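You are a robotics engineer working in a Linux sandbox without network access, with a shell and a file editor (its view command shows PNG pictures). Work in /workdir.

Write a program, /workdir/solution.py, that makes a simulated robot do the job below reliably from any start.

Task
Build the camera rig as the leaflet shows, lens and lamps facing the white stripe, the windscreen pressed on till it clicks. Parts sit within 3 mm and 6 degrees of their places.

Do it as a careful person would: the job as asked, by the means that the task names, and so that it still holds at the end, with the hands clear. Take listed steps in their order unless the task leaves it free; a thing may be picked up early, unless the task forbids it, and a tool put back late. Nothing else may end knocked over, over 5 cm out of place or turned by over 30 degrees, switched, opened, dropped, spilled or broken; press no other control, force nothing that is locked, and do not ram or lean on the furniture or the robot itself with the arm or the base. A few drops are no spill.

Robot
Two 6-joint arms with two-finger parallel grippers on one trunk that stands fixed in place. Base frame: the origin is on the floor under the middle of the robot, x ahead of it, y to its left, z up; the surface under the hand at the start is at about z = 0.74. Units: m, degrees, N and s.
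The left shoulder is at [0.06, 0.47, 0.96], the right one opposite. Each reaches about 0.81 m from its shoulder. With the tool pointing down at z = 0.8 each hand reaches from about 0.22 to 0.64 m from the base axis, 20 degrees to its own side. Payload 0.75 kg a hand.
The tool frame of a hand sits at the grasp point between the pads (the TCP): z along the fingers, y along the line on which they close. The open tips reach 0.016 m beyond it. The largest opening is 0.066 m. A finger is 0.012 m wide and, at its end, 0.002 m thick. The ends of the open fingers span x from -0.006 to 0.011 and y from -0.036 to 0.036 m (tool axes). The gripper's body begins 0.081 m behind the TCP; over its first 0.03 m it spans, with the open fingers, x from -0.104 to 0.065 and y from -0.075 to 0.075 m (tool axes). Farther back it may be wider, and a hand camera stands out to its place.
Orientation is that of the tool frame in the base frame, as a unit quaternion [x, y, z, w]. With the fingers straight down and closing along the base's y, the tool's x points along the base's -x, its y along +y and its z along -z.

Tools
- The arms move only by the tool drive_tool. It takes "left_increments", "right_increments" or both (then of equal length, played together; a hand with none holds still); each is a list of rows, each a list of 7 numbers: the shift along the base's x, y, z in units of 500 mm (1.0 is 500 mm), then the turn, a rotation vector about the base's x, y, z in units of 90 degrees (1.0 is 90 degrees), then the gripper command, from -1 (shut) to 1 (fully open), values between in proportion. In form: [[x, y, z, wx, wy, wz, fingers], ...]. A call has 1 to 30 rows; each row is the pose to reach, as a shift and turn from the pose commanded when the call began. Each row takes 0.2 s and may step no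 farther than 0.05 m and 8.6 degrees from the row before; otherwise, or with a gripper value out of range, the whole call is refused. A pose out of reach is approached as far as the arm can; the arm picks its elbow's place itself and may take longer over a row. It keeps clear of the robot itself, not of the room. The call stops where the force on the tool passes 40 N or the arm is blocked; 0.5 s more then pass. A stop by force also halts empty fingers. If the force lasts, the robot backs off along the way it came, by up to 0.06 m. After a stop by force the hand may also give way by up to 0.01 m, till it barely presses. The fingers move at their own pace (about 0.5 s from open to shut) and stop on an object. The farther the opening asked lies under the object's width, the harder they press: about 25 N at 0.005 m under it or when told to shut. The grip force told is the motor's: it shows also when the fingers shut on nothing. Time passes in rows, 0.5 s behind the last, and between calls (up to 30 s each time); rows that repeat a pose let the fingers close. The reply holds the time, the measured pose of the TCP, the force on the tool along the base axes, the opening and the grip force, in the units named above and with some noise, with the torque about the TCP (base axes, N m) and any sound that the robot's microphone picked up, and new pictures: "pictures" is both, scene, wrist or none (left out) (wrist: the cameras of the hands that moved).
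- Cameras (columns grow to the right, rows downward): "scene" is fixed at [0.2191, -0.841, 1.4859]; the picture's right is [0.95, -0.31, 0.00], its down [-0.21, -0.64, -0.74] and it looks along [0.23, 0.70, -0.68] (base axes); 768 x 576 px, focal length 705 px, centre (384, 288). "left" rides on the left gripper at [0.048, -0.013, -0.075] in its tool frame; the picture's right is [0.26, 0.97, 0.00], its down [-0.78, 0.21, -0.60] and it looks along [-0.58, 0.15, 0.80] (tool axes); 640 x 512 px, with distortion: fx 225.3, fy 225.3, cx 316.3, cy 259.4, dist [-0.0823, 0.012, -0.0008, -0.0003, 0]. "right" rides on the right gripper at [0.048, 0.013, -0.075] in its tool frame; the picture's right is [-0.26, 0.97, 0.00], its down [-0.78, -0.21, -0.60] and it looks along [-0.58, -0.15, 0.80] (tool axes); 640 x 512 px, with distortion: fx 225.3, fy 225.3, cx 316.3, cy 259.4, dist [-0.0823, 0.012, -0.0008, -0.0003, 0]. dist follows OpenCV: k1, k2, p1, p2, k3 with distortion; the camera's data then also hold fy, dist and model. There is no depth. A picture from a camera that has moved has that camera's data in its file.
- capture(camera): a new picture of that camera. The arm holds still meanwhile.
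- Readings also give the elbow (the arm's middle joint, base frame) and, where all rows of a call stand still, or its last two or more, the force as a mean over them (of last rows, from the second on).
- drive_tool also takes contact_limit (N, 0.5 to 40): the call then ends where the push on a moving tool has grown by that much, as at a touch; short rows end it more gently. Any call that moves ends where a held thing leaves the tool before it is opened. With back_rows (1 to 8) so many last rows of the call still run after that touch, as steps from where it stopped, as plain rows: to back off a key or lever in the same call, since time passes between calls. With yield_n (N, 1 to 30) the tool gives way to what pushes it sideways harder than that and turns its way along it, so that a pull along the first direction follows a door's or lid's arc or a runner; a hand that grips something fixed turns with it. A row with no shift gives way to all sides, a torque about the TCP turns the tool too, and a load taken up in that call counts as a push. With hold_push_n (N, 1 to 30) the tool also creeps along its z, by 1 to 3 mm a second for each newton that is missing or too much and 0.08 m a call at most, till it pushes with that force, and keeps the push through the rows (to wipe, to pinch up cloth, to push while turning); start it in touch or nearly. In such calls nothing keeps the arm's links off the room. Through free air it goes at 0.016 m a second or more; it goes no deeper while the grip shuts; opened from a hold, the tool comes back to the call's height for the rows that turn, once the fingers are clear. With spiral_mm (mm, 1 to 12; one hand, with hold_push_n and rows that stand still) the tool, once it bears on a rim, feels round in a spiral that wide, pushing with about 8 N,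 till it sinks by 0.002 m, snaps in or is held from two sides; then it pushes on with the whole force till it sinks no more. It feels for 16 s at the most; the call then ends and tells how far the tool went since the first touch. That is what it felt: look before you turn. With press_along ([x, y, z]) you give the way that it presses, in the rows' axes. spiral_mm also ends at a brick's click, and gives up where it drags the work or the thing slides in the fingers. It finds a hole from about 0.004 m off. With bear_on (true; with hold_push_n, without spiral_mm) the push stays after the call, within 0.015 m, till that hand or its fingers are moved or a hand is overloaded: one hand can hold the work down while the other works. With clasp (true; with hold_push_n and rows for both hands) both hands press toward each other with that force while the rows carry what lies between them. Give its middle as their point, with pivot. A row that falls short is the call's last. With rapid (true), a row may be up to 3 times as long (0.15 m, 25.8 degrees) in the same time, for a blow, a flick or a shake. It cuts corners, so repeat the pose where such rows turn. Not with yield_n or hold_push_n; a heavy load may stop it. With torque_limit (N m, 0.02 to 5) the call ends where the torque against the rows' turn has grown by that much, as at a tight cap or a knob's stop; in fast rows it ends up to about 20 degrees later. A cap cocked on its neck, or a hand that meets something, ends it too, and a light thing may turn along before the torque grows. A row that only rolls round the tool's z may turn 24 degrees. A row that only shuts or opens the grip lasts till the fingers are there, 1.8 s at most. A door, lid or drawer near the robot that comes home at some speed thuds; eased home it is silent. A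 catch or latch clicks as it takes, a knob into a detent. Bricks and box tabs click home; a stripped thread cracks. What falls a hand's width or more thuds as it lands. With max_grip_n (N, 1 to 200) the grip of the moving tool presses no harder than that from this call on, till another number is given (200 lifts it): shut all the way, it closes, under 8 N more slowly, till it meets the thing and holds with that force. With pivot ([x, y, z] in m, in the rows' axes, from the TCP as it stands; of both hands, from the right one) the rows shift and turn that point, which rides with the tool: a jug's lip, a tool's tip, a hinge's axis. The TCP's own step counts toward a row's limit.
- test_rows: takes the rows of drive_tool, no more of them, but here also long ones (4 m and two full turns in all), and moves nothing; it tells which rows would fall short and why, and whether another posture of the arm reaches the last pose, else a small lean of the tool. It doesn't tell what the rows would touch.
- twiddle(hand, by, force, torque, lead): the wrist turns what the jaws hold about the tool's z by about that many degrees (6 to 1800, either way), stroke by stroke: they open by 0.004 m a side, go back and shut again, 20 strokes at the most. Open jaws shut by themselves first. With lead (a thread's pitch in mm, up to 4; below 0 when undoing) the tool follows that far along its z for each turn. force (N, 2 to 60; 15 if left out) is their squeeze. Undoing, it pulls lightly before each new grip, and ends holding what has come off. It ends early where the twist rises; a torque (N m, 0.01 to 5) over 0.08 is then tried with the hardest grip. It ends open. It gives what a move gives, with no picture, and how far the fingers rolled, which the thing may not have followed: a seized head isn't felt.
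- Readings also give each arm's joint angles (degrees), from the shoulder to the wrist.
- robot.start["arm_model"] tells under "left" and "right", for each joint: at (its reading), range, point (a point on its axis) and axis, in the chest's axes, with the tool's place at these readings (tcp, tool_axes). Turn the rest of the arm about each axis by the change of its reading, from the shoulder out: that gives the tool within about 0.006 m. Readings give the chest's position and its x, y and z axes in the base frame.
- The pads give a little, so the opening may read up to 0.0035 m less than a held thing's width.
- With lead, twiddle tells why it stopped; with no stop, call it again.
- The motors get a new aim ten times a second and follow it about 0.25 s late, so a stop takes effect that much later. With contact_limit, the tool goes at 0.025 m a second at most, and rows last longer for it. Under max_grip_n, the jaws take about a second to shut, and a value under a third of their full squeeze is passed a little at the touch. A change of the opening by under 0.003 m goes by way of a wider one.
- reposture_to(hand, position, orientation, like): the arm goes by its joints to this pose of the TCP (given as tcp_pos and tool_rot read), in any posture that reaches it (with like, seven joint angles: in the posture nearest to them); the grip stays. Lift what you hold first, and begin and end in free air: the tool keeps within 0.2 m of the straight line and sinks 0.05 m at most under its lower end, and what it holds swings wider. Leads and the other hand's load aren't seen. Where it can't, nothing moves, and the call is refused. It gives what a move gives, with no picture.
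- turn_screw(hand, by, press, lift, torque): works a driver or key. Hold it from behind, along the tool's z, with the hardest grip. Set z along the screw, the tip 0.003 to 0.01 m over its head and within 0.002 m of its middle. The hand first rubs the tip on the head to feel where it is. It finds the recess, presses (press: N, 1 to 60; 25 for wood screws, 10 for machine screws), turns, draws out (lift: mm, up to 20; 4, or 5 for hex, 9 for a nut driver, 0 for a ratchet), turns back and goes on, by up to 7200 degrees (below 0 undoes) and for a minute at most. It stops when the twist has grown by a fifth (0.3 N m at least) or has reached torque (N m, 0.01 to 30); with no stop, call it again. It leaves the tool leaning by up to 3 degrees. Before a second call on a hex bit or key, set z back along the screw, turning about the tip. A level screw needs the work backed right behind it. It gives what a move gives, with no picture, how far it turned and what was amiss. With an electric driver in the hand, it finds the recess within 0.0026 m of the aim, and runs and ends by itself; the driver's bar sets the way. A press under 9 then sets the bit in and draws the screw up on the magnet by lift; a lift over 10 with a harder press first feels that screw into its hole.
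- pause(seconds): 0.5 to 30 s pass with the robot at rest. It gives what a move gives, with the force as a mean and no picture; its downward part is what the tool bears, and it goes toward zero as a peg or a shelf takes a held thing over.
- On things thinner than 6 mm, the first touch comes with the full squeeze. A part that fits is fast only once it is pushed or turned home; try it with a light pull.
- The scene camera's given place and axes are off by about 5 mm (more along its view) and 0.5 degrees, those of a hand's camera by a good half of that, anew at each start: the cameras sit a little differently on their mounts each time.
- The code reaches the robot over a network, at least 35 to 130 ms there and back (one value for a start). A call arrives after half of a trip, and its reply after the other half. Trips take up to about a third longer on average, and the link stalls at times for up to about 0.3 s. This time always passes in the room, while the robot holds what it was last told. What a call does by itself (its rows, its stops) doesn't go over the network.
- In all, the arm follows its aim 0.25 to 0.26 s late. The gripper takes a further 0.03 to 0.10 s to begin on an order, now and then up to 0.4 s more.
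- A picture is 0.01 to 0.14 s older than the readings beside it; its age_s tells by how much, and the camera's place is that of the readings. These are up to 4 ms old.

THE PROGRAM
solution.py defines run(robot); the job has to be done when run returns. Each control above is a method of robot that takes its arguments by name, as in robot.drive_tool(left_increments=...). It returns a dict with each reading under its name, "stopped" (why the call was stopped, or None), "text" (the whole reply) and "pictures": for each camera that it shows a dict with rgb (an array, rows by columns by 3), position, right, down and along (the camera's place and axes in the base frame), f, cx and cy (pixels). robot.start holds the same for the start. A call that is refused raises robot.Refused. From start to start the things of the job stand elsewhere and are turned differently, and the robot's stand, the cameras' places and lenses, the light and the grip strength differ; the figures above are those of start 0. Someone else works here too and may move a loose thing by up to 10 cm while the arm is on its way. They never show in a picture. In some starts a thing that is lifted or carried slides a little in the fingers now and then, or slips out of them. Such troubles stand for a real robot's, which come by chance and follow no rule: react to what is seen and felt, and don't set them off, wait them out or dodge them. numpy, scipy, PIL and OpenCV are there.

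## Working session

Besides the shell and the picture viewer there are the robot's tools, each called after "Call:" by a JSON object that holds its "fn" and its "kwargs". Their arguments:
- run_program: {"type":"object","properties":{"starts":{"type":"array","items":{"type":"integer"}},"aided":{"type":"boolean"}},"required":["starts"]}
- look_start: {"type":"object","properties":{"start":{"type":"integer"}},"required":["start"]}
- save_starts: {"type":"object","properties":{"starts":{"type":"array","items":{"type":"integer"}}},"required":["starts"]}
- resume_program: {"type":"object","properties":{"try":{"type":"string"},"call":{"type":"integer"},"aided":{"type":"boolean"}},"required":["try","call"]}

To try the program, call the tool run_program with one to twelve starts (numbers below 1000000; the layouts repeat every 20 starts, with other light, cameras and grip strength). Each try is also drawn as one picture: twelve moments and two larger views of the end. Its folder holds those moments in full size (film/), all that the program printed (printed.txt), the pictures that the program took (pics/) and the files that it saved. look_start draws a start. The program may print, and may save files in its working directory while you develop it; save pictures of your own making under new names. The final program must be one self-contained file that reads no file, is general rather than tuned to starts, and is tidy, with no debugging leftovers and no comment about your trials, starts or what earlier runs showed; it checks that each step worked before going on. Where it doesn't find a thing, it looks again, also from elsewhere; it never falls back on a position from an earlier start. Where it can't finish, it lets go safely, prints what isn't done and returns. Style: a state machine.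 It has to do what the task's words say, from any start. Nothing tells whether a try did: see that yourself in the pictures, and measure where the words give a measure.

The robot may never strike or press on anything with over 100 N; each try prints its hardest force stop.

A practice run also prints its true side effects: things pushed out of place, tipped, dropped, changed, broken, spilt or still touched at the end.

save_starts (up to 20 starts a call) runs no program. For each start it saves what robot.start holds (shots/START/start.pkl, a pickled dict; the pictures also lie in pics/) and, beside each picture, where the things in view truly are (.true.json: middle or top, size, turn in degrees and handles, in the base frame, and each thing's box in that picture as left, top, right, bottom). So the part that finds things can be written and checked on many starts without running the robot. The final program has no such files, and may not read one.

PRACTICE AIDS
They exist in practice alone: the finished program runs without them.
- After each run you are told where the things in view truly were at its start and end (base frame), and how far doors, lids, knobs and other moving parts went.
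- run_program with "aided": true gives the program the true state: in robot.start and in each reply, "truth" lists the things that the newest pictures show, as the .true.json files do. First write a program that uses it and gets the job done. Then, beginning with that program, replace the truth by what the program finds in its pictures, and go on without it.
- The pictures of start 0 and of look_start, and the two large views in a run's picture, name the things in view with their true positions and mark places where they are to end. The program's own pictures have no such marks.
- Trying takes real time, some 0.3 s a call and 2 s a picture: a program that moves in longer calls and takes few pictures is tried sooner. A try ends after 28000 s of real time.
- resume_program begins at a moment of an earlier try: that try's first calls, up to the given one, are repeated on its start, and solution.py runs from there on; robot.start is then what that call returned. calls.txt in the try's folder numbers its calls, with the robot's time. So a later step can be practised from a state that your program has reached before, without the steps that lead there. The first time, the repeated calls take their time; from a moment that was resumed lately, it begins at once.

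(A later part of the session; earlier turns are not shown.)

```bash
cd /workdir && cat src/c_view.py src/d_belief.py
```

```text
# ---------------------------------------------------------------- pictures

BINS = 12           # directions of edges that are told apart
PIXEL_SIGMA = 0.45


def bin_of(normal):
    return np.round(np.arctan2(normal[..., 1], normal[..., 0]) / np.pi * BINS).astype(int) % BINS


def across(tangent):
    return unit(tangent)[..., ::-1] * [-1, 1]


def table_grid(x0, x1, y0, y1, step):
    x, y = np.meshgrid(np.arange(x0, x1, step), np.arange(y0, y1, step), indexing="ij")
    return np.stack([x, y, np.full_like(x, TABLE_Z)], -1)


class View:
    """One picture. Points are given in the camera's axes."""

    def __init__(self, picture, camera):
        self.camera, self.rgb = camera, np.asarray(picture["rgb"])
        self.f, self.centre = float(picture["f"]), (float(picture["cx"]), float(picture["cy"]))
        self.dist = [float(k) for k in picture.get("dist", np.zeros(5))]
        self.size = self.rgb.shape[1::-1]
        self.image = cv2.GaussianBlur(np.sqrt(self.rgb.astype(np.float32) + 4) * 16, (0, 0), 0.6)
        self.sight = np.pad(np.full(np.subtract(self.size[::-1], 6), 255, np.uint8), 3)     # how far, in cm
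        self.explained, self.maps = np.zeros_like(self.sight), {}
        self.shares = {}        # for each thing, the share of its edges that this picture has met

    def project(self, points):
        depth = np.maximum(points[..., 2], 1 * MM)
        x, y = points[..., 0] / depth, points[..., 1] / depth
        k1, k2, p1, p2 = self.dist[:4]
        r = x * x + y * y
        g = 1 + k1 * r + k2 * r * r + 2 * (p1 * y + p2 * x)
        return np.stack([(x * g + p2 * r) * self.f + self.centre[0], (y * g + p1 * r) * self.f + self.centre[1]], -1)

    def slopes(self, points):
        """The points' pixels, and how these move with the points."""
        uv = self.project(points[..., None, :] + np.r_[np.zeros((1, 3)), np.eye(3) * 1e-6])
        return uv[..., 0, :], np.swapaxes(uv[..., 1:, :] - uv[..., :1, :], -1, -2) / 1e-6

    def cells(self, uv):
        """Rows and columns of pixels, kept within the picture."""
        return tuple((uv[..., i] + 0.5).clip(0, self.size[i] - 1).astype(np.int32) for i in (1, 0))

    def sees(self, points, uv=None):
        uv = self.project(points) if uv is None else uv
        return (self.sight[self.cells(uv)] > 100 * points[..., 2]) & (points[..., 2] > 20 * MM)

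    def hull(self, points, border):
        """The pixels within the convex hull of points."""
        mask = np.zeros_like(self.sight)
        t = np.linspace(0, 0.5, 4)[:, None, None, None]
        points = (points[:, None] * t + points * (1 - t)).reshape(-1, 3)
        points = points[points[:, 2] > np.maximum(4 * MM, 0.3 * norm(points[:, :2]))]
        if len(points):
            hull = cv2.convexHull(self.project(points).clip(-4000, 4000).round().astype(np.int32))
            cv2.fillConvexPoly(mask, hull, 1)
            cv2.polylines(mask, [hull], True, 1, 2 * border + 1)
        return mask.view(bool)

    def cover(self, points, border, depth=None):
        """Marks the convex hull of points as hiding what lies behind it, or beyond a depth."""
        depth = points[:, 2].min() if depth is None else depth
        np.minimum(self.sight, np.uint8(np.clip(100 * depth, 0, 255)), out=self.sight, where=self.hull(points, border))

    def match(self, uv, normal, reach):
        """Offset along each normal to the nearest clear edge, and its contrast."""
        span = np.ceil(reach) + 1.5
        steps = np.arange(-span, span + 0.1, 0.5)
        line = uv[:, None] + normal[:, None] * steps[:, None]
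        grids = ((line + across(normal)[:, None] * side).astype(np.float32) for side in (-1.3, 0, 1.3))
        profile = sum(cv2.remap(self.image, grid, None, cv2.INTER_CUBIC, borderMode=cv2.BORDER_REPLICATE)
                      for grid in grids) / 3
        slope = np.sqrt(((profile[:, 2:] - profile[:, :-2]) ** 2).mean(2))
        before, at, after, steps = slope[:, :-2], slope[:, 1:-1], slope[:, 2:], steps[2:-2]
        merit = ((at >= before) & (at > after)) * np.minimum(at, 30) ** 0.7 * np.exp(-0.5 * (steps / reach / 0.6) ** 2)
        best = np.arange(len(uv)), merit.argmax(1)
        before, at, after = before[best], at[best], after[best]
        offset = steps[best[1]] + 0.25 * (before - after) / np.minimum(before - 2 * at + after, -1e-6)
        found = merit[best] > 0
        return np.where(found, offset, 0), found * at

    def edge_map(self, slack):
        """For each direction, how clear an edge lies within `slack` pixels."""
        if 0 not in self.maps:
            self.maps[0] = self.find_edges()
        if slack not in self.maps:
            kernel = np.ones((2 * slack - 1,) * 2, np.uint8)
            self.maps[slack] = np.array([cv2.blur(cv2.dilate(layer, kernel), (slack // 2 * 2 + 3,) * 2)
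                                         for layer in self.maps[0]])
            if slack == 1:
                self.maps[1] = np.minimum(self.maps[1], 127) * 2
        return self.maps[slack]

    def tone_map(self):
        """For each tone, how well each pixel has it. The bright, plain part of the table is the yardstick."""
        if "tones" not in self.maps:
            rgb = cv2.GaussianBlur(self.rgb.astype(np.float32), (0, 0), 0.8) + 6
            table = apply(inv(self.camera.place()), table_grid(0.3, 0.7, -0.45, 0.45, 0.01).reshape(-1, 3))
            table = rgb[self.cells(self.project(table[self.sees(table)]))]
            table = table if len(table) > 100 else rgb[self.sight == 255][::50]
            table = table[table.std(1) < 0.12 * table.mean(1)]
            table = np.median(table[np.argsort(table.sum(1))[int(0.6 * len(table)):]], 0)
            mixing = np.array([[1 / 3, 1 / 3, 1 / 3], [1, 0, -1], [-0.5, 1, -0.5]])
            features = cv2.split(cv2.transform(np.log(rgb / table), mixing))
            self.maps["tones"] = np.array([
                255 * np.min([np.minimum(feature - low, high - feature) / soft + 0.5
                              for feature, (low, high), soft in zip(features, ranges, (0.3, 0.04, 0.04))], 0).clip(0, 1)
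                for ranges in TONE_RANGES.values()], np.uint8)
        return self.maps["tones"]

    def find_edges(self):
        gx, gy = (cv2.Sobel(self.image, -1, i, 1 - i, scale=1 / 8) for i in (1, 0))
        xx, yy, xy = (cv2.transform(a * b, np.ones((1, 3)) / 3) for a, b in ((gx, gx), (gy, gy), (gx, gy)))
        size = np.sqrt(xx + yy)
        clear = ((size - 1) / 5).clip(0, 1) * (size / (cv2.dilate(size, np.ones((3, 3), np.uint8)) + 0.1)) ** 2
        clear = (clear * (self.sight > 0) * 255).astype(np.uint8)
        angle = (cv2.phase(xx - yy, 2 * xy) / (2 * np.pi) * 256).astype(np.uint8)
        tables = np.cos((np.arange(256) / 256 - np.arange(BINS)[:, None] / BINS) * np.pi) ** 12 * 255
        return np.array([cv2.multiply(clear, cv2.LUT(angle, table.astype(np.uint8)), scale=1 / 255)
                         for table in tables])


@dataclass
class Outline:
    """Samples of a thing's edges, placed in a camera's axes, and the point that twists turn them about."""
    points: np.ndarray
    along: np.ndarray
    weights: np.ndarray
    pivot: np.ndarray

    def moved(self, twist):
        R = turn(twist[3:])
        return Outline((self.points - self.pivot) @ R.T + self.pivot + twist[:3], self.along @ R.T,
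                       self.weights, self.pivot + twist[:3])

    def flow(self, view):
        """Pixels, the edges' normals there, and how the pixels move with a twist."""
        uv, G = view.slopes(self.points)
        normal = across((G @ self.along[..., None])[..., 0])
        return uv, normal, np.concatenate([G, np.cross((self.points - self.pivot)[:, None], G)], -1)

    def doubt(self, view, covariance):
        """By how many pixels the edges may be off."""
        _, normal, J = self.flow(view)
        J = (normal[:, None] @ J)[:, 0]
        return np.sqrt(np.percentile(((J @ covariance) * J).sum(1), 80))

    def search(self, view, covariance, rng):
        """The twist that lays the samples on edges, found by drawing from ever narrower clouds."""
        values, vectors = np.linalg.eigh(covariance)
        root = vectors * np.sqrt(values.clip(0))
        doubt = self.doubt(view, covariance)
        some = rng.permutation(len(self.points))[:250]
        few = Outline(self.points[some], self.along[some], np.sqrt(self.weights[some]), self.pivot)
        uv, normal, J = few.flow(view)
        J, bins = (J @ root).reshape(-1, 6).T.astype(np.float32), bin_of(normal)
        best = np.zeros((1, 6))
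        for slack, step in ((7, 7), (7, 7), (3, 3), (3, 3), (1, 1.5), (1, 0.8))[0 if doubt > 6 else 2 if doubt > 2 else 4:]:
            if len(best) == 1:
                draws = rng.normal(size=(int(np.clip(300 * doubt, 600, 4000)), 6)) * 1.3
            else:
                spreading = np.linalg.cholesky(np.linalg.inv(J @ J.T / len(uv) / step ** 2 + 4 * np.eye(6)))
                draws = np.repeat(best, 25, 0) + rng.normal(size=(25 * len(best), 6)) @ spreading.T * 0.6
            draws = np.r_[best, draws]
            rows, columns = view.cells(uv.astype(np.float32) + (draws.astype(np.float32) @ J).reshape(-1, *uv.shape))
            merit = view.edge_map(slack)[bins, rows, columns] @ few.weights / few.weights.sum() / 255
            best = draws[np.argsort(0.004 * (draws ** 2).sum(1) - merit)[:30]]
        return root @ best[0]

    def fit(self, view, covariance, twist, reach):
        """Draws the samples onto the edges. Gives the twist, its information and pull, and the share that fits."""
        for reach in (reach, (reach + 1.5) / 2, 1.5):
            uv, normal, J = self.moved(twist).flow(view)
            J = (normal[:, None] @ J)[:, 0]
            offset, contrast = view.match(uv, normal, reach)
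            step = np.zeros(6)
            for _ in range(4):
                inlier = 1 / (1 + ((offset - J @ step) / (0.25 + reach / 3)) ** 2) ** 2
                weighted = J.T * (inlier * ((contrast - 1.5) / 5).clip(0, 1) * self.weights / PIXEL_SIGMA ** 2)
                information, pull = weighted @ J, weighted @ offset
                step = np.linalg.solve(np.eye(6) + covariance @ information,
                                       covariance @ (pull + information @ twist)) - twist
            twist = twist + step
        met = ((contrast - 1.5) / 2.5).clip(0, 1) / (1 + (offset - J @ step) ** 2)
        return twist, information, pull - information @ step, np.average(met, weights=np.sqrt(self.weights))

    def model_error(self, view):
        """Covariance of the twist that small faults of the model and of the edges' look may feign."""
        distance, ray = norm(self.pivot), unit(self.pivot)
        blur = 0.12 * MM + 0.15 * distance / view.f
        angle = blur / (norm(self.points - self.points.mean(0)).mean() + 1 * MM)
        error = np.diag(np.repeat([blur, angle], 3) ** 2)
        error[:3, :3] += np.outer(ray, ray) * (0.5 * angle * distance) ** 2
        return error


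# ---------------------------------------------------------------- what is believed, and how surely

class Frame:
    """A pose relative to a parent frame, or to the base frame, with six error states in the filter."""

    def __init__(self, T, parent=None):
        self.T, self.parent, self.slot = T, parent, None

    def place(self):
        return self.T if self.parent is None else self.parent.place() @ self.T

    def own_lever(self):
        return lever(np.eye(3) if self.parent is None else self.parent.place()[:3, :3], self.place()[:3, 3])

    def jacobian(self, states):
        """Twist about the base frame's origin per error state."""
        J = np.zeros((6, states)) if self.parent is None else self.parent.jacobian(states)
        J[:, self.slot] = self.own_lever()
        return J

    def correct(self, error):
        self.T = nudge(self.T, error)

    def rides_on(self, frame):
        return self.parent is not None and (self.parent is frame or self.parent.rides_on(frame))


class Body(Frame):
    """A thing in the room."""

    def __init__(self, kind, T, parent=None):
        super().__init__(T, parent)
        self.kind, self.shape = kind, SHAPES[kind]

    def middle(self):
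        return apply(self.place(), self.shape.centre)


class Hand(Frame):
    """Where a hand truly is for a reading: the arm's foot, the joints' zeros, gains and sag, and some play."""

    PLAY = spread(0.8, 0.3)
    SIGMA = np.r_[PLAY, spread(2.0, 0.5), np.array([0.8, 1.0, 1.2, 2.0, 2.5, 2.0]) * DEG,
                  np.array([0, 0.1, 0.2, 0.8, 1.0, 0.5]) * DEG, np.full(6, 0.004)]
    MID_POSTURE = np.array([45, 15, 85, 0, 75, 0]) * DEG

    def __init__(self, chain, q):
        super().__init__(None)
        self.chain, self.q, self.errors = chain, q, np.zeros(len(self.SIGMA))

    def joint_error(self, q):
        zero, sag, gain = self.errors[12:].reshape(3, 6)
        return zero + sag * self.chain.weight_torque(q) + gain * (q - self.MID_POSTURE)

    def foot(self):
        shoulder = pose(p=self.chain.shoulder)
        return nudge(shoulder, self.errors[6:12]) @ inv(shoulder)

    def true_pose(self, q):
        return nudge(self.foot() @ self.chain.forward(q + self.joint_error(q)), self.errors[:6])

    def reading_for(self, T):
        """The joint readings at which the hand is truly at T; NaN where that is out of reach."""
        q = self.chain.inverse(inv(self.foot()) @ nudge(T, -self.errors[:6]))
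        return q - self.joint_error(q - self.errors[12:18])

    def place(self):
        if self.T is None:
            self.T = self.true_pose(self.q)
        return self.T

    def jacobian(self, states):
        at_tcp = lever(np.eye(3), self.place()[:3, 3])
        J = np.zeros((6, states))
        joints = at_tcp @ self.chain.jacobian(self.q)
        J[:, self.slot] = np.c_[at_tcp, lever(np.eye(3), self.chain.shoulder), joints,
                                joints * self.chain.weight_torque(self.q), joints * (self.q - self.MID_POSTURE)]
        return J

    def correct(self, error):
        self.errors, self.T = self.errors + error, None


class Belief:
    """The filter over all frames."""

    def __init__(self):
        self.frames, self.P = [], np.zeros((0, 0))

    def add(self, frame, sigma):
        frame.slot = slice(len(self.P), len(self.P) + len(sigma))
        self.frames.append(frame)
        self.P = np.pad(self.P, (0, len(sigma)))
        self.loosen(frame, sigma)
        return frame

    def remove(self, frame):
        self.P = np.delete(np.delete(self.P, frame.slot, 0), frame.slot, 1)
        self.frames.remove(frame)
        start = 0
        for other in self.frames:
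            other.slot = slice(start, start + other.slot.stop - other.slot.start)
            start = other.slot.stop

    def loosen(self, frame, sigma, R=np.eye(3)):
        """Adds doubt to a frame's pose, along the axes R of its parent."""
        root = np.diag(sigma)
        root[:6] = lever(R, np.zeros(3)) @ root[:6]
        self.P[frame.slot, frame.slot] += root @ root.T

    def attach(self, frame, parent):
        """Lets the frame ride on another from now on, where it is."""
        J, place = frame.jacobian(len(self.P)), frame.place()
        frame.parent, frame.T = parent, place
        if parent is not None:
            J, frame.T = J - parent.jacobian(len(self.P)), inv(parent.place()) @ place
        rows = np.linalg.solve(frame.own_lever(), J)
        self.P[frame.slot] = rows @ self.P
        self.P[:, frame.slot] = self.P @ rows.T

    def snapshot(self, frame):
        """A frame that stays where the given one is now."""
        copy = self.add(Frame(np.eye(4), frame), np.zeros(6))
        self.attach(copy, None)
        return copy

    def move_hand(self, hand, q):
        """New readings: the play is the more renewed, the farther the joints have gone."""
        kept = np.exp(-norm(q - hand.q) / 0.6)
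        play = slice(hand.slot.start, hand.slot.start + 6)
        self.P[play] *= kept
        self.P[:, play] *= kept
        self.P[play, play] += np.diag(Hand.PLAY ** 2) * (1 - kept ** 2)
        hand.errors[:6] *= kept
        hand.q, hand.T = q, None

    def relative(self, frame, other, point):
        """Twist of a frame against another per error state, about a point and in the other's axes."""
        J = frame.jacobian(len(self.P)) - other.jacobian(len(self.P))
        return np.linalg.solve(lever(other.place()[:3, :3], point), J)

    def covariance(self, frame, other, point):
        A = self.relative(frame, other, point)
        return A @ self.P @ A.T

    def update(self, linearise, information, pull=np.zeros(6)):
        """Takes in a measured twist; linearise() gives what is left of it, and its Jacobian."""
        applied = np.zeros(len(self.P))
        for _ in range(4):
            residual, A = linearise()
            K = self.P @ A.T
            blend = np.linalg.inv(np.eye(6) + information @ A @ K)
            step = K @ blend @ (pull + information @ (residual + A @ applied)) - applied
            for frame in self.frames:
                if step[frame.slot].any():
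                    frame.correct(step[frame.slot])
            applied += step
            if norm((A @ step)[3:]) < 1 * DEG:
                break
        self.P -= K @ blend @ information @ K.T
        self.P = (self.P + self.P.T) / 2

    def pin(self, frame, T, sigma, R=np.eye(3)):
        """Takes in that a frame's pose is T within sigma, along the axes R of its parent."""
        A = np.zeros((6, len(self.P)))
        A[:, frame.slot] = np.eye(6)
        root = lever(R, np.zeros(3)) / sigma
        self.update(lambda: (gap(T, frame.T), A), root @ root.T)
```

```bash
cd /workdir && cat src/e_world.py src/f_finder.py
```

```text
# ---------------------------------------------------------------- the room, kept up to date from pictures

GOOD_FIT = 0.45     # share of a thing's edges that must be met in a picture


def tool_reading(reply, hand):
    return pose(Rotation.from_quat(reply[hand + "_tool_rot"]).as_matrix(), reply[hand + "_tcp_pos"])


def joint_reading(reply, hand, chain):
    """The joint angles, sharpened by the finer reading of the tool's place."""
    q = np.delete(reply[hand + "_joint angles"], 2) * DEG
    weights = 1 / spread(0.1, 0.1)
    J, miss = chain.jacobian(q) * weights[:, None], gap(tool_reading(reply, hand), chain.forward(q)) * weights
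    return q + np.linalg.solve(J.T @ J + np.eye(6) / (0.06 * DEG) ** 2, J.T @ miss)


def camera_pose(picture):
    axes = np.array([picture["right"], picture["down"], picture["along"]]).T
    return pose(Rotation.from_matrix(axes).as_matrix(), picture["position"])


class World:
    """The hands, the cameras and the things, as far as they are known."""

    def __init__(self, start):
        self.belief, self.bodies, self.rng = Belief(), [], np.random.default_rng(0)
        self.hands, self.openings = {}, {}
        self.cameras = {"scene": self.belief.add(Frame(camera_pose(start["pictures"]["scene"])), spread(7, 0.6))}
        for name, sign in zip(HANDS, (-1, 1)):
            chain = Chain(np.add(start["chest position"], start["arm_model"][name]["point"][1]), sign)
            hand = self.hands[name] = self.belief.add(Hand(chain, joint_reading(start, name, chain)), Hand.SIGMA)
            mount = inv(chain.forward(hand.q)) @ camera_pose(start["pictures"][name])
            self.cameras[name] = self.belief.add(Frame(mount, hand), spread(2.5, 0.35))
        self.read(start)

    def read(self, reply):
        for name, hand in self.hands.items():
            self.belief.move_hand(hand, joint_reading(reply, name, hand.chain))
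            self.openings[name] = reply[name + "_width"]

    def add(self, kind, T, sigma, parent=None):
        self.bodies.append(self.belief.add(Body(kind, T, parent), sigma))
        return self.bodies[-1]

    def remove(self, body):
        self.bodies.remove(body)
        self.belief.remove(body)

    def of_kind(self, kind):
        return [body for body in self.bodies if body.kind == kind]

    def view(self, name, picture, calibrate=False):
        """The picture of a camera, with the robot's own parts marked."""
        view = View(picture, self.cameras[name])
        if calibrate and name in HANDS:
            self.sight_fingers(view, name)
        to_camera = inv(view.camera.place())
        cube = box_corners(np.array([[-0.8] * 3, [0.8] * 3]))
        for other, hand in self.hands.items():
            tool = to_camera @ hand.place()
            for hull in FINGER_HULLS:
                for finger in on_fingers(hull, self.openings[other]):
                    view.cover(apply(tool, finger), 4, 0 if other == name else None)
            elbow, wrist = hand.chain.frames(hand.q)[:2]
            links = [(hand.chain.shoulder - 0.15 * UP, hand.chain.shoulder, 0.1), (hand.chain.shoulder, elbow, 0.06)]
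            if other == name:
                view.sight[int(0.92 * view.size[1]):] = 0
            else:
                links.append((elbow, wrist, 0.05))
                for sphere in HAND_SPHERES:
                    view.cover(apply(tool, sphere[:3] + cube * (sphere[3] + 8 * MM)), 2)
            for a, b, radius in links:
                view.cover(apply(to_camera, np.r_[a + cube * radius, b + cube * radius]), 2)
        return view

    def sight_fingers(self, view, name):
        """Learns from the fingers' edges how the camera sits on its hand."""
        edges = on_fingers(FINGER_EDGES * MM, self.openings[name]).reshape(-1, 2, 3)
        along = edges[:, 1] - edges[:, 0]
        points = (edges[:, None, 0] + along[:, None] * np.linspace(0.15, 0.85, 12)[:, None]).reshape(-1, 3)
        T = inv(view.camera.T)
        points, along = apply(T, points), np.repeat(unit(along), 12, 0) @ T[:3, :3].T
        self.align(view, self.hands[name], Outline(points, along, np.full(len(points), 0.2), points.mean(0)),
                   spread(0.6, 0.8), 0.6)
        view.maps.clear()

    def hidden(self, eye, points, but=()):
        """Whether other things stand between the eye and the points."""
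        hidden, middle = np.zeros(len(points), bool), points.mean(0)
        sight, size = middle - eye, norm(points - middle).max()
        for body in self.bodies:
            offset = body.middle() - eye
            nearest = np.clip(offset @ sight / (sight @ sight), 0, 1)
            if body not in but and norm(offset - sight * nearest) < body.shape.radius + size * nearest:
                T = inv(body.place())
                hidden |= body.shape.hides(apply(T, eye), apply(T, points))
        return hidden

    def outline(self, view, shape, place, but=()):
        """The edges of a shape at a place that the view should show, or None if they are too few."""
        camera = view.camera.place()
        T = inv(camera) @ place
        if not view.sees(apply(T, shape.edges[:, 0])).any() and norm(T[:3, 3]) > 2 * shape.radius:
            return None
        points, along, weights = shape.edge_samples(inv(T)[:3, 3], 3.5 / view.f)
        keep = view.sees(apply(T, points))
        if keep.any():
            keep[keep] = ~self.hidden(camera[:3, 3], apply(place, points[keep]), but)
        if keep.sum() < 12:
            return None
        points = apply(T, points[keep])
        return Outline(points, along[keep] @ T[:3, :3].T, weights[keep], points.mean(0))

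    def trial(self, view, shape, place, sigma, but=()):
        """The share of a shape's edges met at its best place near a given one, and that place. Nothing is taken in."""
        outline, doubt = self.outline(view, shape, place, but), np.diag(sigma ** 2)
        if outline is None:
            return 0.0, place
        twist, _, _, share = outline.fit(view, doubt, outline.search(view, doubt, self.rng), 3)
        centre = view.camera.place() @ pose(p=outline.pivot)
        return share, centre @ nudge(np.eye(4), twist) @ inv(centre) @ place

    def align(self, view, frame, outline, floor=np.zeros(6), needed=GOOD_FIT, expected=None):
        """Fits an outline that rides on the frame and, if enough of it is met, takes that in. Gives the share met."""
        centre = pose(p=outline.pivot)
        anchor = inv(frame.place()) @ view.camera.place() @ centre
        error = outline.model_error(view) + np.diag(floor ** 2)
        covariance = self.belief.covariance(frame, view.camera, (frame.place() @ anchor)[:3, 3]) + error
        near = covariance if expected is None else np.diag(expected ** 2)
        doubt = outline.doubt(view, near)
        twist = outline.search(view, near, self.rng) if doubt > 1.3 else np.zeros(6)
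        twist, information, pull, share = outline.fit(view, covariance, twist, np.clip(2 * doubt, 2, 3))
        if share >= needed:
            def linearise():
                place = frame.place() @ anchor
                return (gap(nudge(centre, twist), inv(view.camera.place()) @ place),
                        self.belief.relative(frame, view.camera, place[:3, 3]))

            cap = np.linalg.inv(np.eye(6) + information @ error)
            self.belief.update(linearise, cap @ information, cap @ pull)
        return share

    def track(self, view, body, expected=None):
        """The share of the body's edges that the view confirms, or None if it isn't in sight."""
        outline = self.outline(view, body.shape, body.place(), [body])
        if outline is not None:
            view.shares[body] = self.align(view, body, outline, expected=expected)
        return view.shares.get(body)

    def observe(self, view, doubtful=()):
        """Takes in a picture: all things as one if the camera's place is unsure, then each by itself."""
        bodies = [body for body in self.bodies if view.shares.get(body, 0) < GOOD_FIT]
        outlines = {body: self.outline(view, body.shape, body.place(), [body]) for body in bodies}
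        seen = sorted((body for body in bodies if outlines[body]), key=lambda body: -len(outlines[body].points))
        still = [body for body in seen if body not in doubtful and not body.rides_on(view.camera.parent)]
        if len(still) > 1 and len(bodies) == len(self.bodies):
            points, along, weights = (np.concatenate([getattr(outlines[body], field) for body in still])
                                      for field in ("points", "along", "weights"))
            everything = Outline(points, along, weights, points.mean(0))
            middle = apply(view.camera.place(), everything.pivot)
            if everything.doubt(view, self.belief.covariance(still[0], view.camera, middle)) > 1.3:
                self.align(view, still[0], everything, spread(1.0, 0.4), 0.38)
        for body in still + [body for body in seen if body not in still]:
            self.track(view, body)


# ---------------------------------------------------------------- finding things

TABLE_AREA = (0.19, 0.9, -0.64, 0.64)
GRID_STEP = 5 * MM


def likeness(views, shape, places, slack):
    """How well the views show the shape at each of the places: edges times colours, from 0 to 1."""
    edges, colours, edges_seen, colours_seen = np.zeros((4, len(places)))
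    middles = places[:, :3, :3] @ shape.centre + places[:, :3, 3]
    for view in views:
        to_camera = inv(view.camera.place())
        middle = apply(to_camera, middles)
        which = np.flatnonzero(view.sees(middle) | (shape.radius > 0.2 * norm(middle)))
        if not len(which):
            continue
        T = (to_camera @ places[which]).astype(np.float32)
        eye = unit(-(middle[which, None] @ T[:, :3, :3])[:, 0])
        angles = np.c_[np.arctan2(eye[:, 1], eye[:, 0]), np.arcsin(eye[:, 2].clip(-1, 1))]
        keys, index = np.unique((angles / (15 * DEG)).round().astype(int) @ [100, 1], return_inverse=True)
        templates = [shape.template((key + 50) // 100, (key + 50) % 100 - 50) for key in keys]
        points, along, tones = (np.array(field)[index] for field in zip(*templates))
        R = np.swapaxes(T[:, :3, :3], 1, 2)
        points, along = points.astype(np.float32) @ R + T[:, None, :3, 3], along.astype(np.float32) @ R
        uv = view.project(points)
        rows, columns = view.cells(uv)
        seen = view.sees(points, uv) * np.minimum(view.f / norm(middle[which]) / 700, 1.5)[:, None]
        n = along.shape[1]
        tangent = along[..., :2] * points[:, :n, 2:] - points[:, :n, :2] * along[..., 2:]
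        bins = (bin_of(tangent) + BINS // 2) % BINS
        edges[which] += (view.edge_map(slack)[bins, rows[:, :n], columns[:, :n]] * seen[:, :n]).mean(1)
        colours[which] += (view.tone_map()[tones, rows[:, n:], columns[:, n:]] * seen[:, n:]).mean(1)
        edges_seen[which] += seen[:, :n].mean(1)
        colours_seen[which] += seen[:, n:].mean(1)
    return edges / (edges_seen + 0.15) / 255 * (colours / (colours_seen + 0.05) / 255)


def tone_grid(views, tone, grid):
    """How well the views agree that the points of a grid have a tone, where no known thing explains it."""
    total, seen = np.zeros((2,) + grid.shape[:2], np.float32)
    for view in views:
        points = apply(inv(view.camera.place()), grid).astype(np.float32)
        uv = view.project(points)
        cells = view.cells(uv)
        sees = view.sees(points, uv) & (view.explained[cells] == 0)
        total += view.tone_map()[tone][cells] * sees / 255
        seen += sees
    return total / (seen + 0.3)


def colour_hints(views, shape, rest, grid):
    """For each point of a level grid, how well the colours there and around suit the shape, and at which yaw."""
    yaws = np.linspace(0, np.pi, int(np.pi * shape.radius / (12 * MM)), endpoint=False)
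    hints, half = np.ones((len(yaws),) + grid.shape[:2], np.float32), int(shape.radius / GRID_STEP) + 5
    for tone in np.unique(shape.tones):
        spots = apply(rest, shape.spots[shape.tones == tone])
        if TONES[tone] in ("white", "pale") or norm(spots.mean(0)[:2]) > 15 * MM:
            continue
        agreement = tone_grid(views, tone, grid + UP * spots[:, 2].mean())
        for layer, yaw in zip(hints, yaws):
            inside = np.zeros((2 * half + 1,) * 2, np.float32)
            corners = (spots @ rot_z(yaw).T)[:, 1::-1] / GRID_STEP + half
            cv2.fillConvexPoly(inside, cv2.convexHull(corners.round().astype(np.int32)), 1)
            around = cv2.dilate(inside, np.ones((9, 9))) - cv2.dilate(inside, np.ones((5, 5)))
            layer *= cv2.filter2D(agreement, -1, inside / inside.sum() - 0.8 * around / around.sum()).clip(0.01)
    return hints.max(0), yaws[hints.argmax(0)]


def strongest_apart(xy, merit, distance, count):
    """Indices of the best entries that lie a distance apart."""
    chosen, merit = [], merit.copy()
    while len(chosen) < count and merit.max() > 0:
        chosen.append(merit.argmax())
        merit[norm(xy - xy[chosen[-1]]) < distance] = 0
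    return chosen


def overlaps(shape, place, bodies):
    """Whether the core of the shape would lie within one of the bodies, or the other way round."""
    def within(a, place_a, b, place_b):
        core = a.centre + np.r_[np.eye(3), -np.eye(3), np.zeros((1, 3))] * (a.bounds[1] - a.centre) * 0.6
        core = apply(inv(place_b) @ place_a, core)
        return any(((core > low) & (core < high)).all(1).any() for low, high in b.boxes)

    return any(within(shape, place, body.shape, body.place()) or within(body.shape, body.place(), shape, place)
               for body in bodies if norm(body.middle() - place[:3, 3]) < body.shape.radius + 2 * shape.radius)


def candidates(world, views, shape, rest, area, level=0.0):
    """The likeliest places of a shape that rests in a given way on a level over the table, with their likeness."""
    rng, grid = world.rng, table_grid(*area, GRID_STEP) + UP * level
    hints, yaws = colour_hints(views, shape, rest, grid)
    for body in world.bodies:
        local = apply(inv(body.place()), grid + UP * 5 * MM)
        hints[((local > body.shape.bounds[0]) & (local < body.shape.bounds[1])).all(-1)] = 0
    hints *= (hints > 0.15 * hints.max()) * np.where(hints >= cv2.dilate(hints, np.ones((5, 5))), 1, 0.6)
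    grid, yaws, reach = grid.reshape(-1, 3), yaws.ravel(), min(0.35 * shape.radius, 25 * MM)
    peaks = strongest_apart(grid, hints.ravel(), 1.5 * reach, 12)
    if not peaks:
        return []

    def places(states):
        return pose(rot_z(states[:, 2]), np.c_[states[:, :2], np.full(len(states), TABLE_Z + level)]) @ rest

    def best_of(clouds, slack, keep):
        merit = likeness(views, shape, places(clouds.reshape(-1, 3)), slack).reshape(clouds.shape[:2])
        order = np.argsort(-merit, 1)[:, :keep]
        return np.take_along_axis(clouds, order[..., None], 1), merit.max(1)

    large = shape.radius > 0.1
    scatter = rng.uniform(-1, 1, (len(peaks), 400 if shape.radius > 0.05 else 150, 3))
    clouds = np.c_[grid[peaks, :2], yaws[peaks]][:, None] + scatter * [reach, reach, 0.2 if large else np.pi / 2]
    clouds[:, ::2, 2] += np.pi
    clouds, merit = best_of(clouds, 7 if shape.radius > 0.05 else 3, 8)
    for slack, step, count in ((3, 0.35 * reach, 8), (3, 0.2 * reach, 6), (1, 1.5 * MM, 5), (1, 0.7 * MM, 4)):
        clouds = clouds[strongest_apart(clouds[:, 0, :2], merit + 1e-6, reach, count)]
        seeds = np.concatenate([clouds, clouds[:, :2] + [0, 0, np.pi]], 1)
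        scatter = rng.normal(size=(len(clouds), 100, 3)) * [step, step, 1.5 * step / shape.radius]
        clouds, merit = best_of(np.concatenate([seeds, np.repeat(seeds, 10, 1) + scatter], 1), slack, 8)
    return list(zip(merit, places(clouds[:, 0])))


def mark_explained(views, bodies):
    """Marks the pixels of the known things and of the plate that the arms stand on."""
    plate = [PLATFORM * [1, 0, 1] + [[0, y, 0], [0, y + 0.122, 0]] for y in np.arange(-5, 5) * 0.122]
    boxes = [box_corners(box) for box in plate] + [apply(body.place(), box_corners(box)) for body in bodies
                                                   if body.kind != "leaflet" for box in body.shape.boxes]
    for view in views:
        to_camera = inv(view.camera.place())
        view.explained = np.any([view.hull(apply(to_camera, corners), 1) for corners in boxes], 0)


RESTING = spread(2.0, 2.0, 0.15, 0.1, 0.1, 3.0)     # doubt about a thing just found on a flat surface
SURE_LIKENESS = 0.3


def adopt(world, views, kind, place, sigma=RESTING, parent=None):
    """Adds a thing to the world if the views confirm its edges. Gives the body or None."""
    body = world.add(kind, place, sigma, parent)
    outlines = [(view, world.outline(view, body.shape, body.place(), [body])) for view in views]
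    outlines = sorted((pair for pair in outlines if pair[1]), key=lambda pair: -len(pair[1].points))
    trials = [outline.fit(view, np.diag(spread(1.5, 1.5) ** 2), np.zeros(6), 3)[3] for view, outline in outlines[:3]]
    if not trials or np.mean(trials) < GOOD_FIT:
        world.remove(body)
        return None
    for view, _ in outlines[:4]:
        world.track(view, body)
    return body


def turned_over(world, view, body):
    """The body's place turned by half a turn, if the view shows that clearly better; else None."""
    shape = body.shape
    centre = pose(p=[0, 0, shape.centre[2]])
    turns = [rot_x(np.pi)] + [rot_y(np.pi), rot_z(np.pi)] * (shape.symmetry == 1)
    places = [body.place()] + [body.place() @ centre @ pose(R) @ inv(centre) for R in turns]
    trials = [world.trial(view, shape, place, spread(2.5, 2.5), [body]) for place in places]
    share, place = max(trials[1:], key=lambda trial: trial[0] + 0.05 * trial[1][2, 2])
    return place if share + 0.05 * (place[2, 2] - places[0][2, 2]) > max(trials[0][0] + 0.06, GOOD_FIT) else None


def find(world, views, wanted, area=TABLE_AREA, rests=slice(0, 1), level=0.0):
    """Looks for things that the world doesn't hold yet, up to the wanted number of each kind, and adds them."""
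    mark_explained(views, [body for body in world.bodies if body.middle()[2] > TABLE_Z + level])
    shapes = {kind: SHAPES["plan" if kind == "leaflet" else kind] for kind in wanted if wanted[kind] > 0}
    offers = [(merit, kind, place) for kind, shape in shapes.items() for rest in shape.rests()[rests]
              for merit, place in candidates(world, views, shape, rest, area, level)]
    found = []
    for merit, kind, place in sorted(offers, key=lambda offer: -offer[0]):
        if (merit > SURE_LIKENESS and sum(body.kind == kind for body in found) < wanted[kind]
                and not overlaps(shapes[kind], place, world.bodies)):
            upright = place[2, 2] > 0.9 and not level
            body = adopt(world, views, kind, place, RESTING if upright else spread(2.0, 2.0, 1.0, 2.0, 2.0, 3.0))
            found += [body] if body else []
    return found


def find_base(world, view):
    """Finds the base in one picture whose camera's place is only roughly known."""
    shape, camera, offers = SHAPES["base"], view.camera.place(), []
    for _, rough in sorted(candidates(world, [view], shape, shape.rests()[0], TABLE_AREA), key=lambda c: -c[0])[:3]:
        for place in (rough, rough @ pose(rot_z(np.pi))):
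            for _ in range(2):
                place = world.trial(view, shape, place, spread(8.0, 3.0))[1]
            if view.sees(apply(inv(camera) @ place, shape.spots)).mean() > 0.55:
                offers.append((likeness([view], shape, place[None], 1)[0], place))
    merit, place = max(offers, key=lambda offer: offer[0], default=(0, None))
    if merit > 0.45:
        base = world.add("base", place, spread(30.0, 10.0))
        world.track(view, base, spread(1.0, 0.3))
        world.belief.pin(base, resting(base, TABLE_Z), np.where(RESTING < 0.2 * np.repeat([MM, DEG], 3), RESTING, 1))


def resting(body, level):
    """The body's place, set flat on a level in the nearest of its ways to lie."""
    place = body.place()
    up = place[2, :3] * [0, 0, 1] if body.shape.symmetry == 0 and abs(place[2, 2]) > 0.7 else place[2, :3]
    if body.shape.symmetry or abs(up[2]) > 0.7:
        up = np.where(np.abs(up) == np.abs(up).max(), np.sign(up), 0)
        depth = (box_corners(np.array(body.shape.bounds)) @ up).min()
    else:
        up, depth = unit(up * [1, 1, 0]), body.shape.bounds[0][0]
    R = turn(np.cross(place[:3, :3] @ up, UP)) @ place[:3, :3]
    R = turn(np.cross(R @ up, UP)) @ R
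    return pose(R, np.r_[(body.middle() - R @ body.shape.centre)[:2], level - depth])


def take_stock(world, views):
    """Adds what is missing of the set, the large things first. Gives the kinds that are still missing."""
    def lacking(*kinds):
        return {kind: STOCK[kind] - len(world.of_kind(kind)) for kind in kinds}

    def registered():
        return [view for view in views if max(view.shares.values(), default=0) >= GOOD_FIT]

    def observe():
        for view in views:
            world.observe(view)

    for view in views:
        if not world.of_kind("base"):
            find_base(world, view)
    observe()
    for group in (("left rack", "right rack"), ("leaflet",), ("camera", "lamp"), ("riser", "windscreen", "battery"),
                  ("holder", "microphone", "remote"), ("pole", "filter", "drive")):
        for rack in world.of_kind("left rack") + world.of_kind("right rack"):
            for kind, foot in RACK_STOCK[rack.kind]:
                seat = pose(p=np.array(foot) * MM)
                if lacking(kind)[kind] and not overlaps(SHAPES[kind], rack.place() @ seat, world.of_kind(kind)):
                    adopt(world, registered(), kind, seat, spread(0.7, 1.5), rack)
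        if find(world, registered(), lacking(*group)):
            observe()
        if "leaflet" not in group and "left rack" not in group:
            find(world, registered(), lacking(*group), rests=slice(1, None))
    return [kind for kind, count in lacking(*STOCK).items() if count > 0]
```

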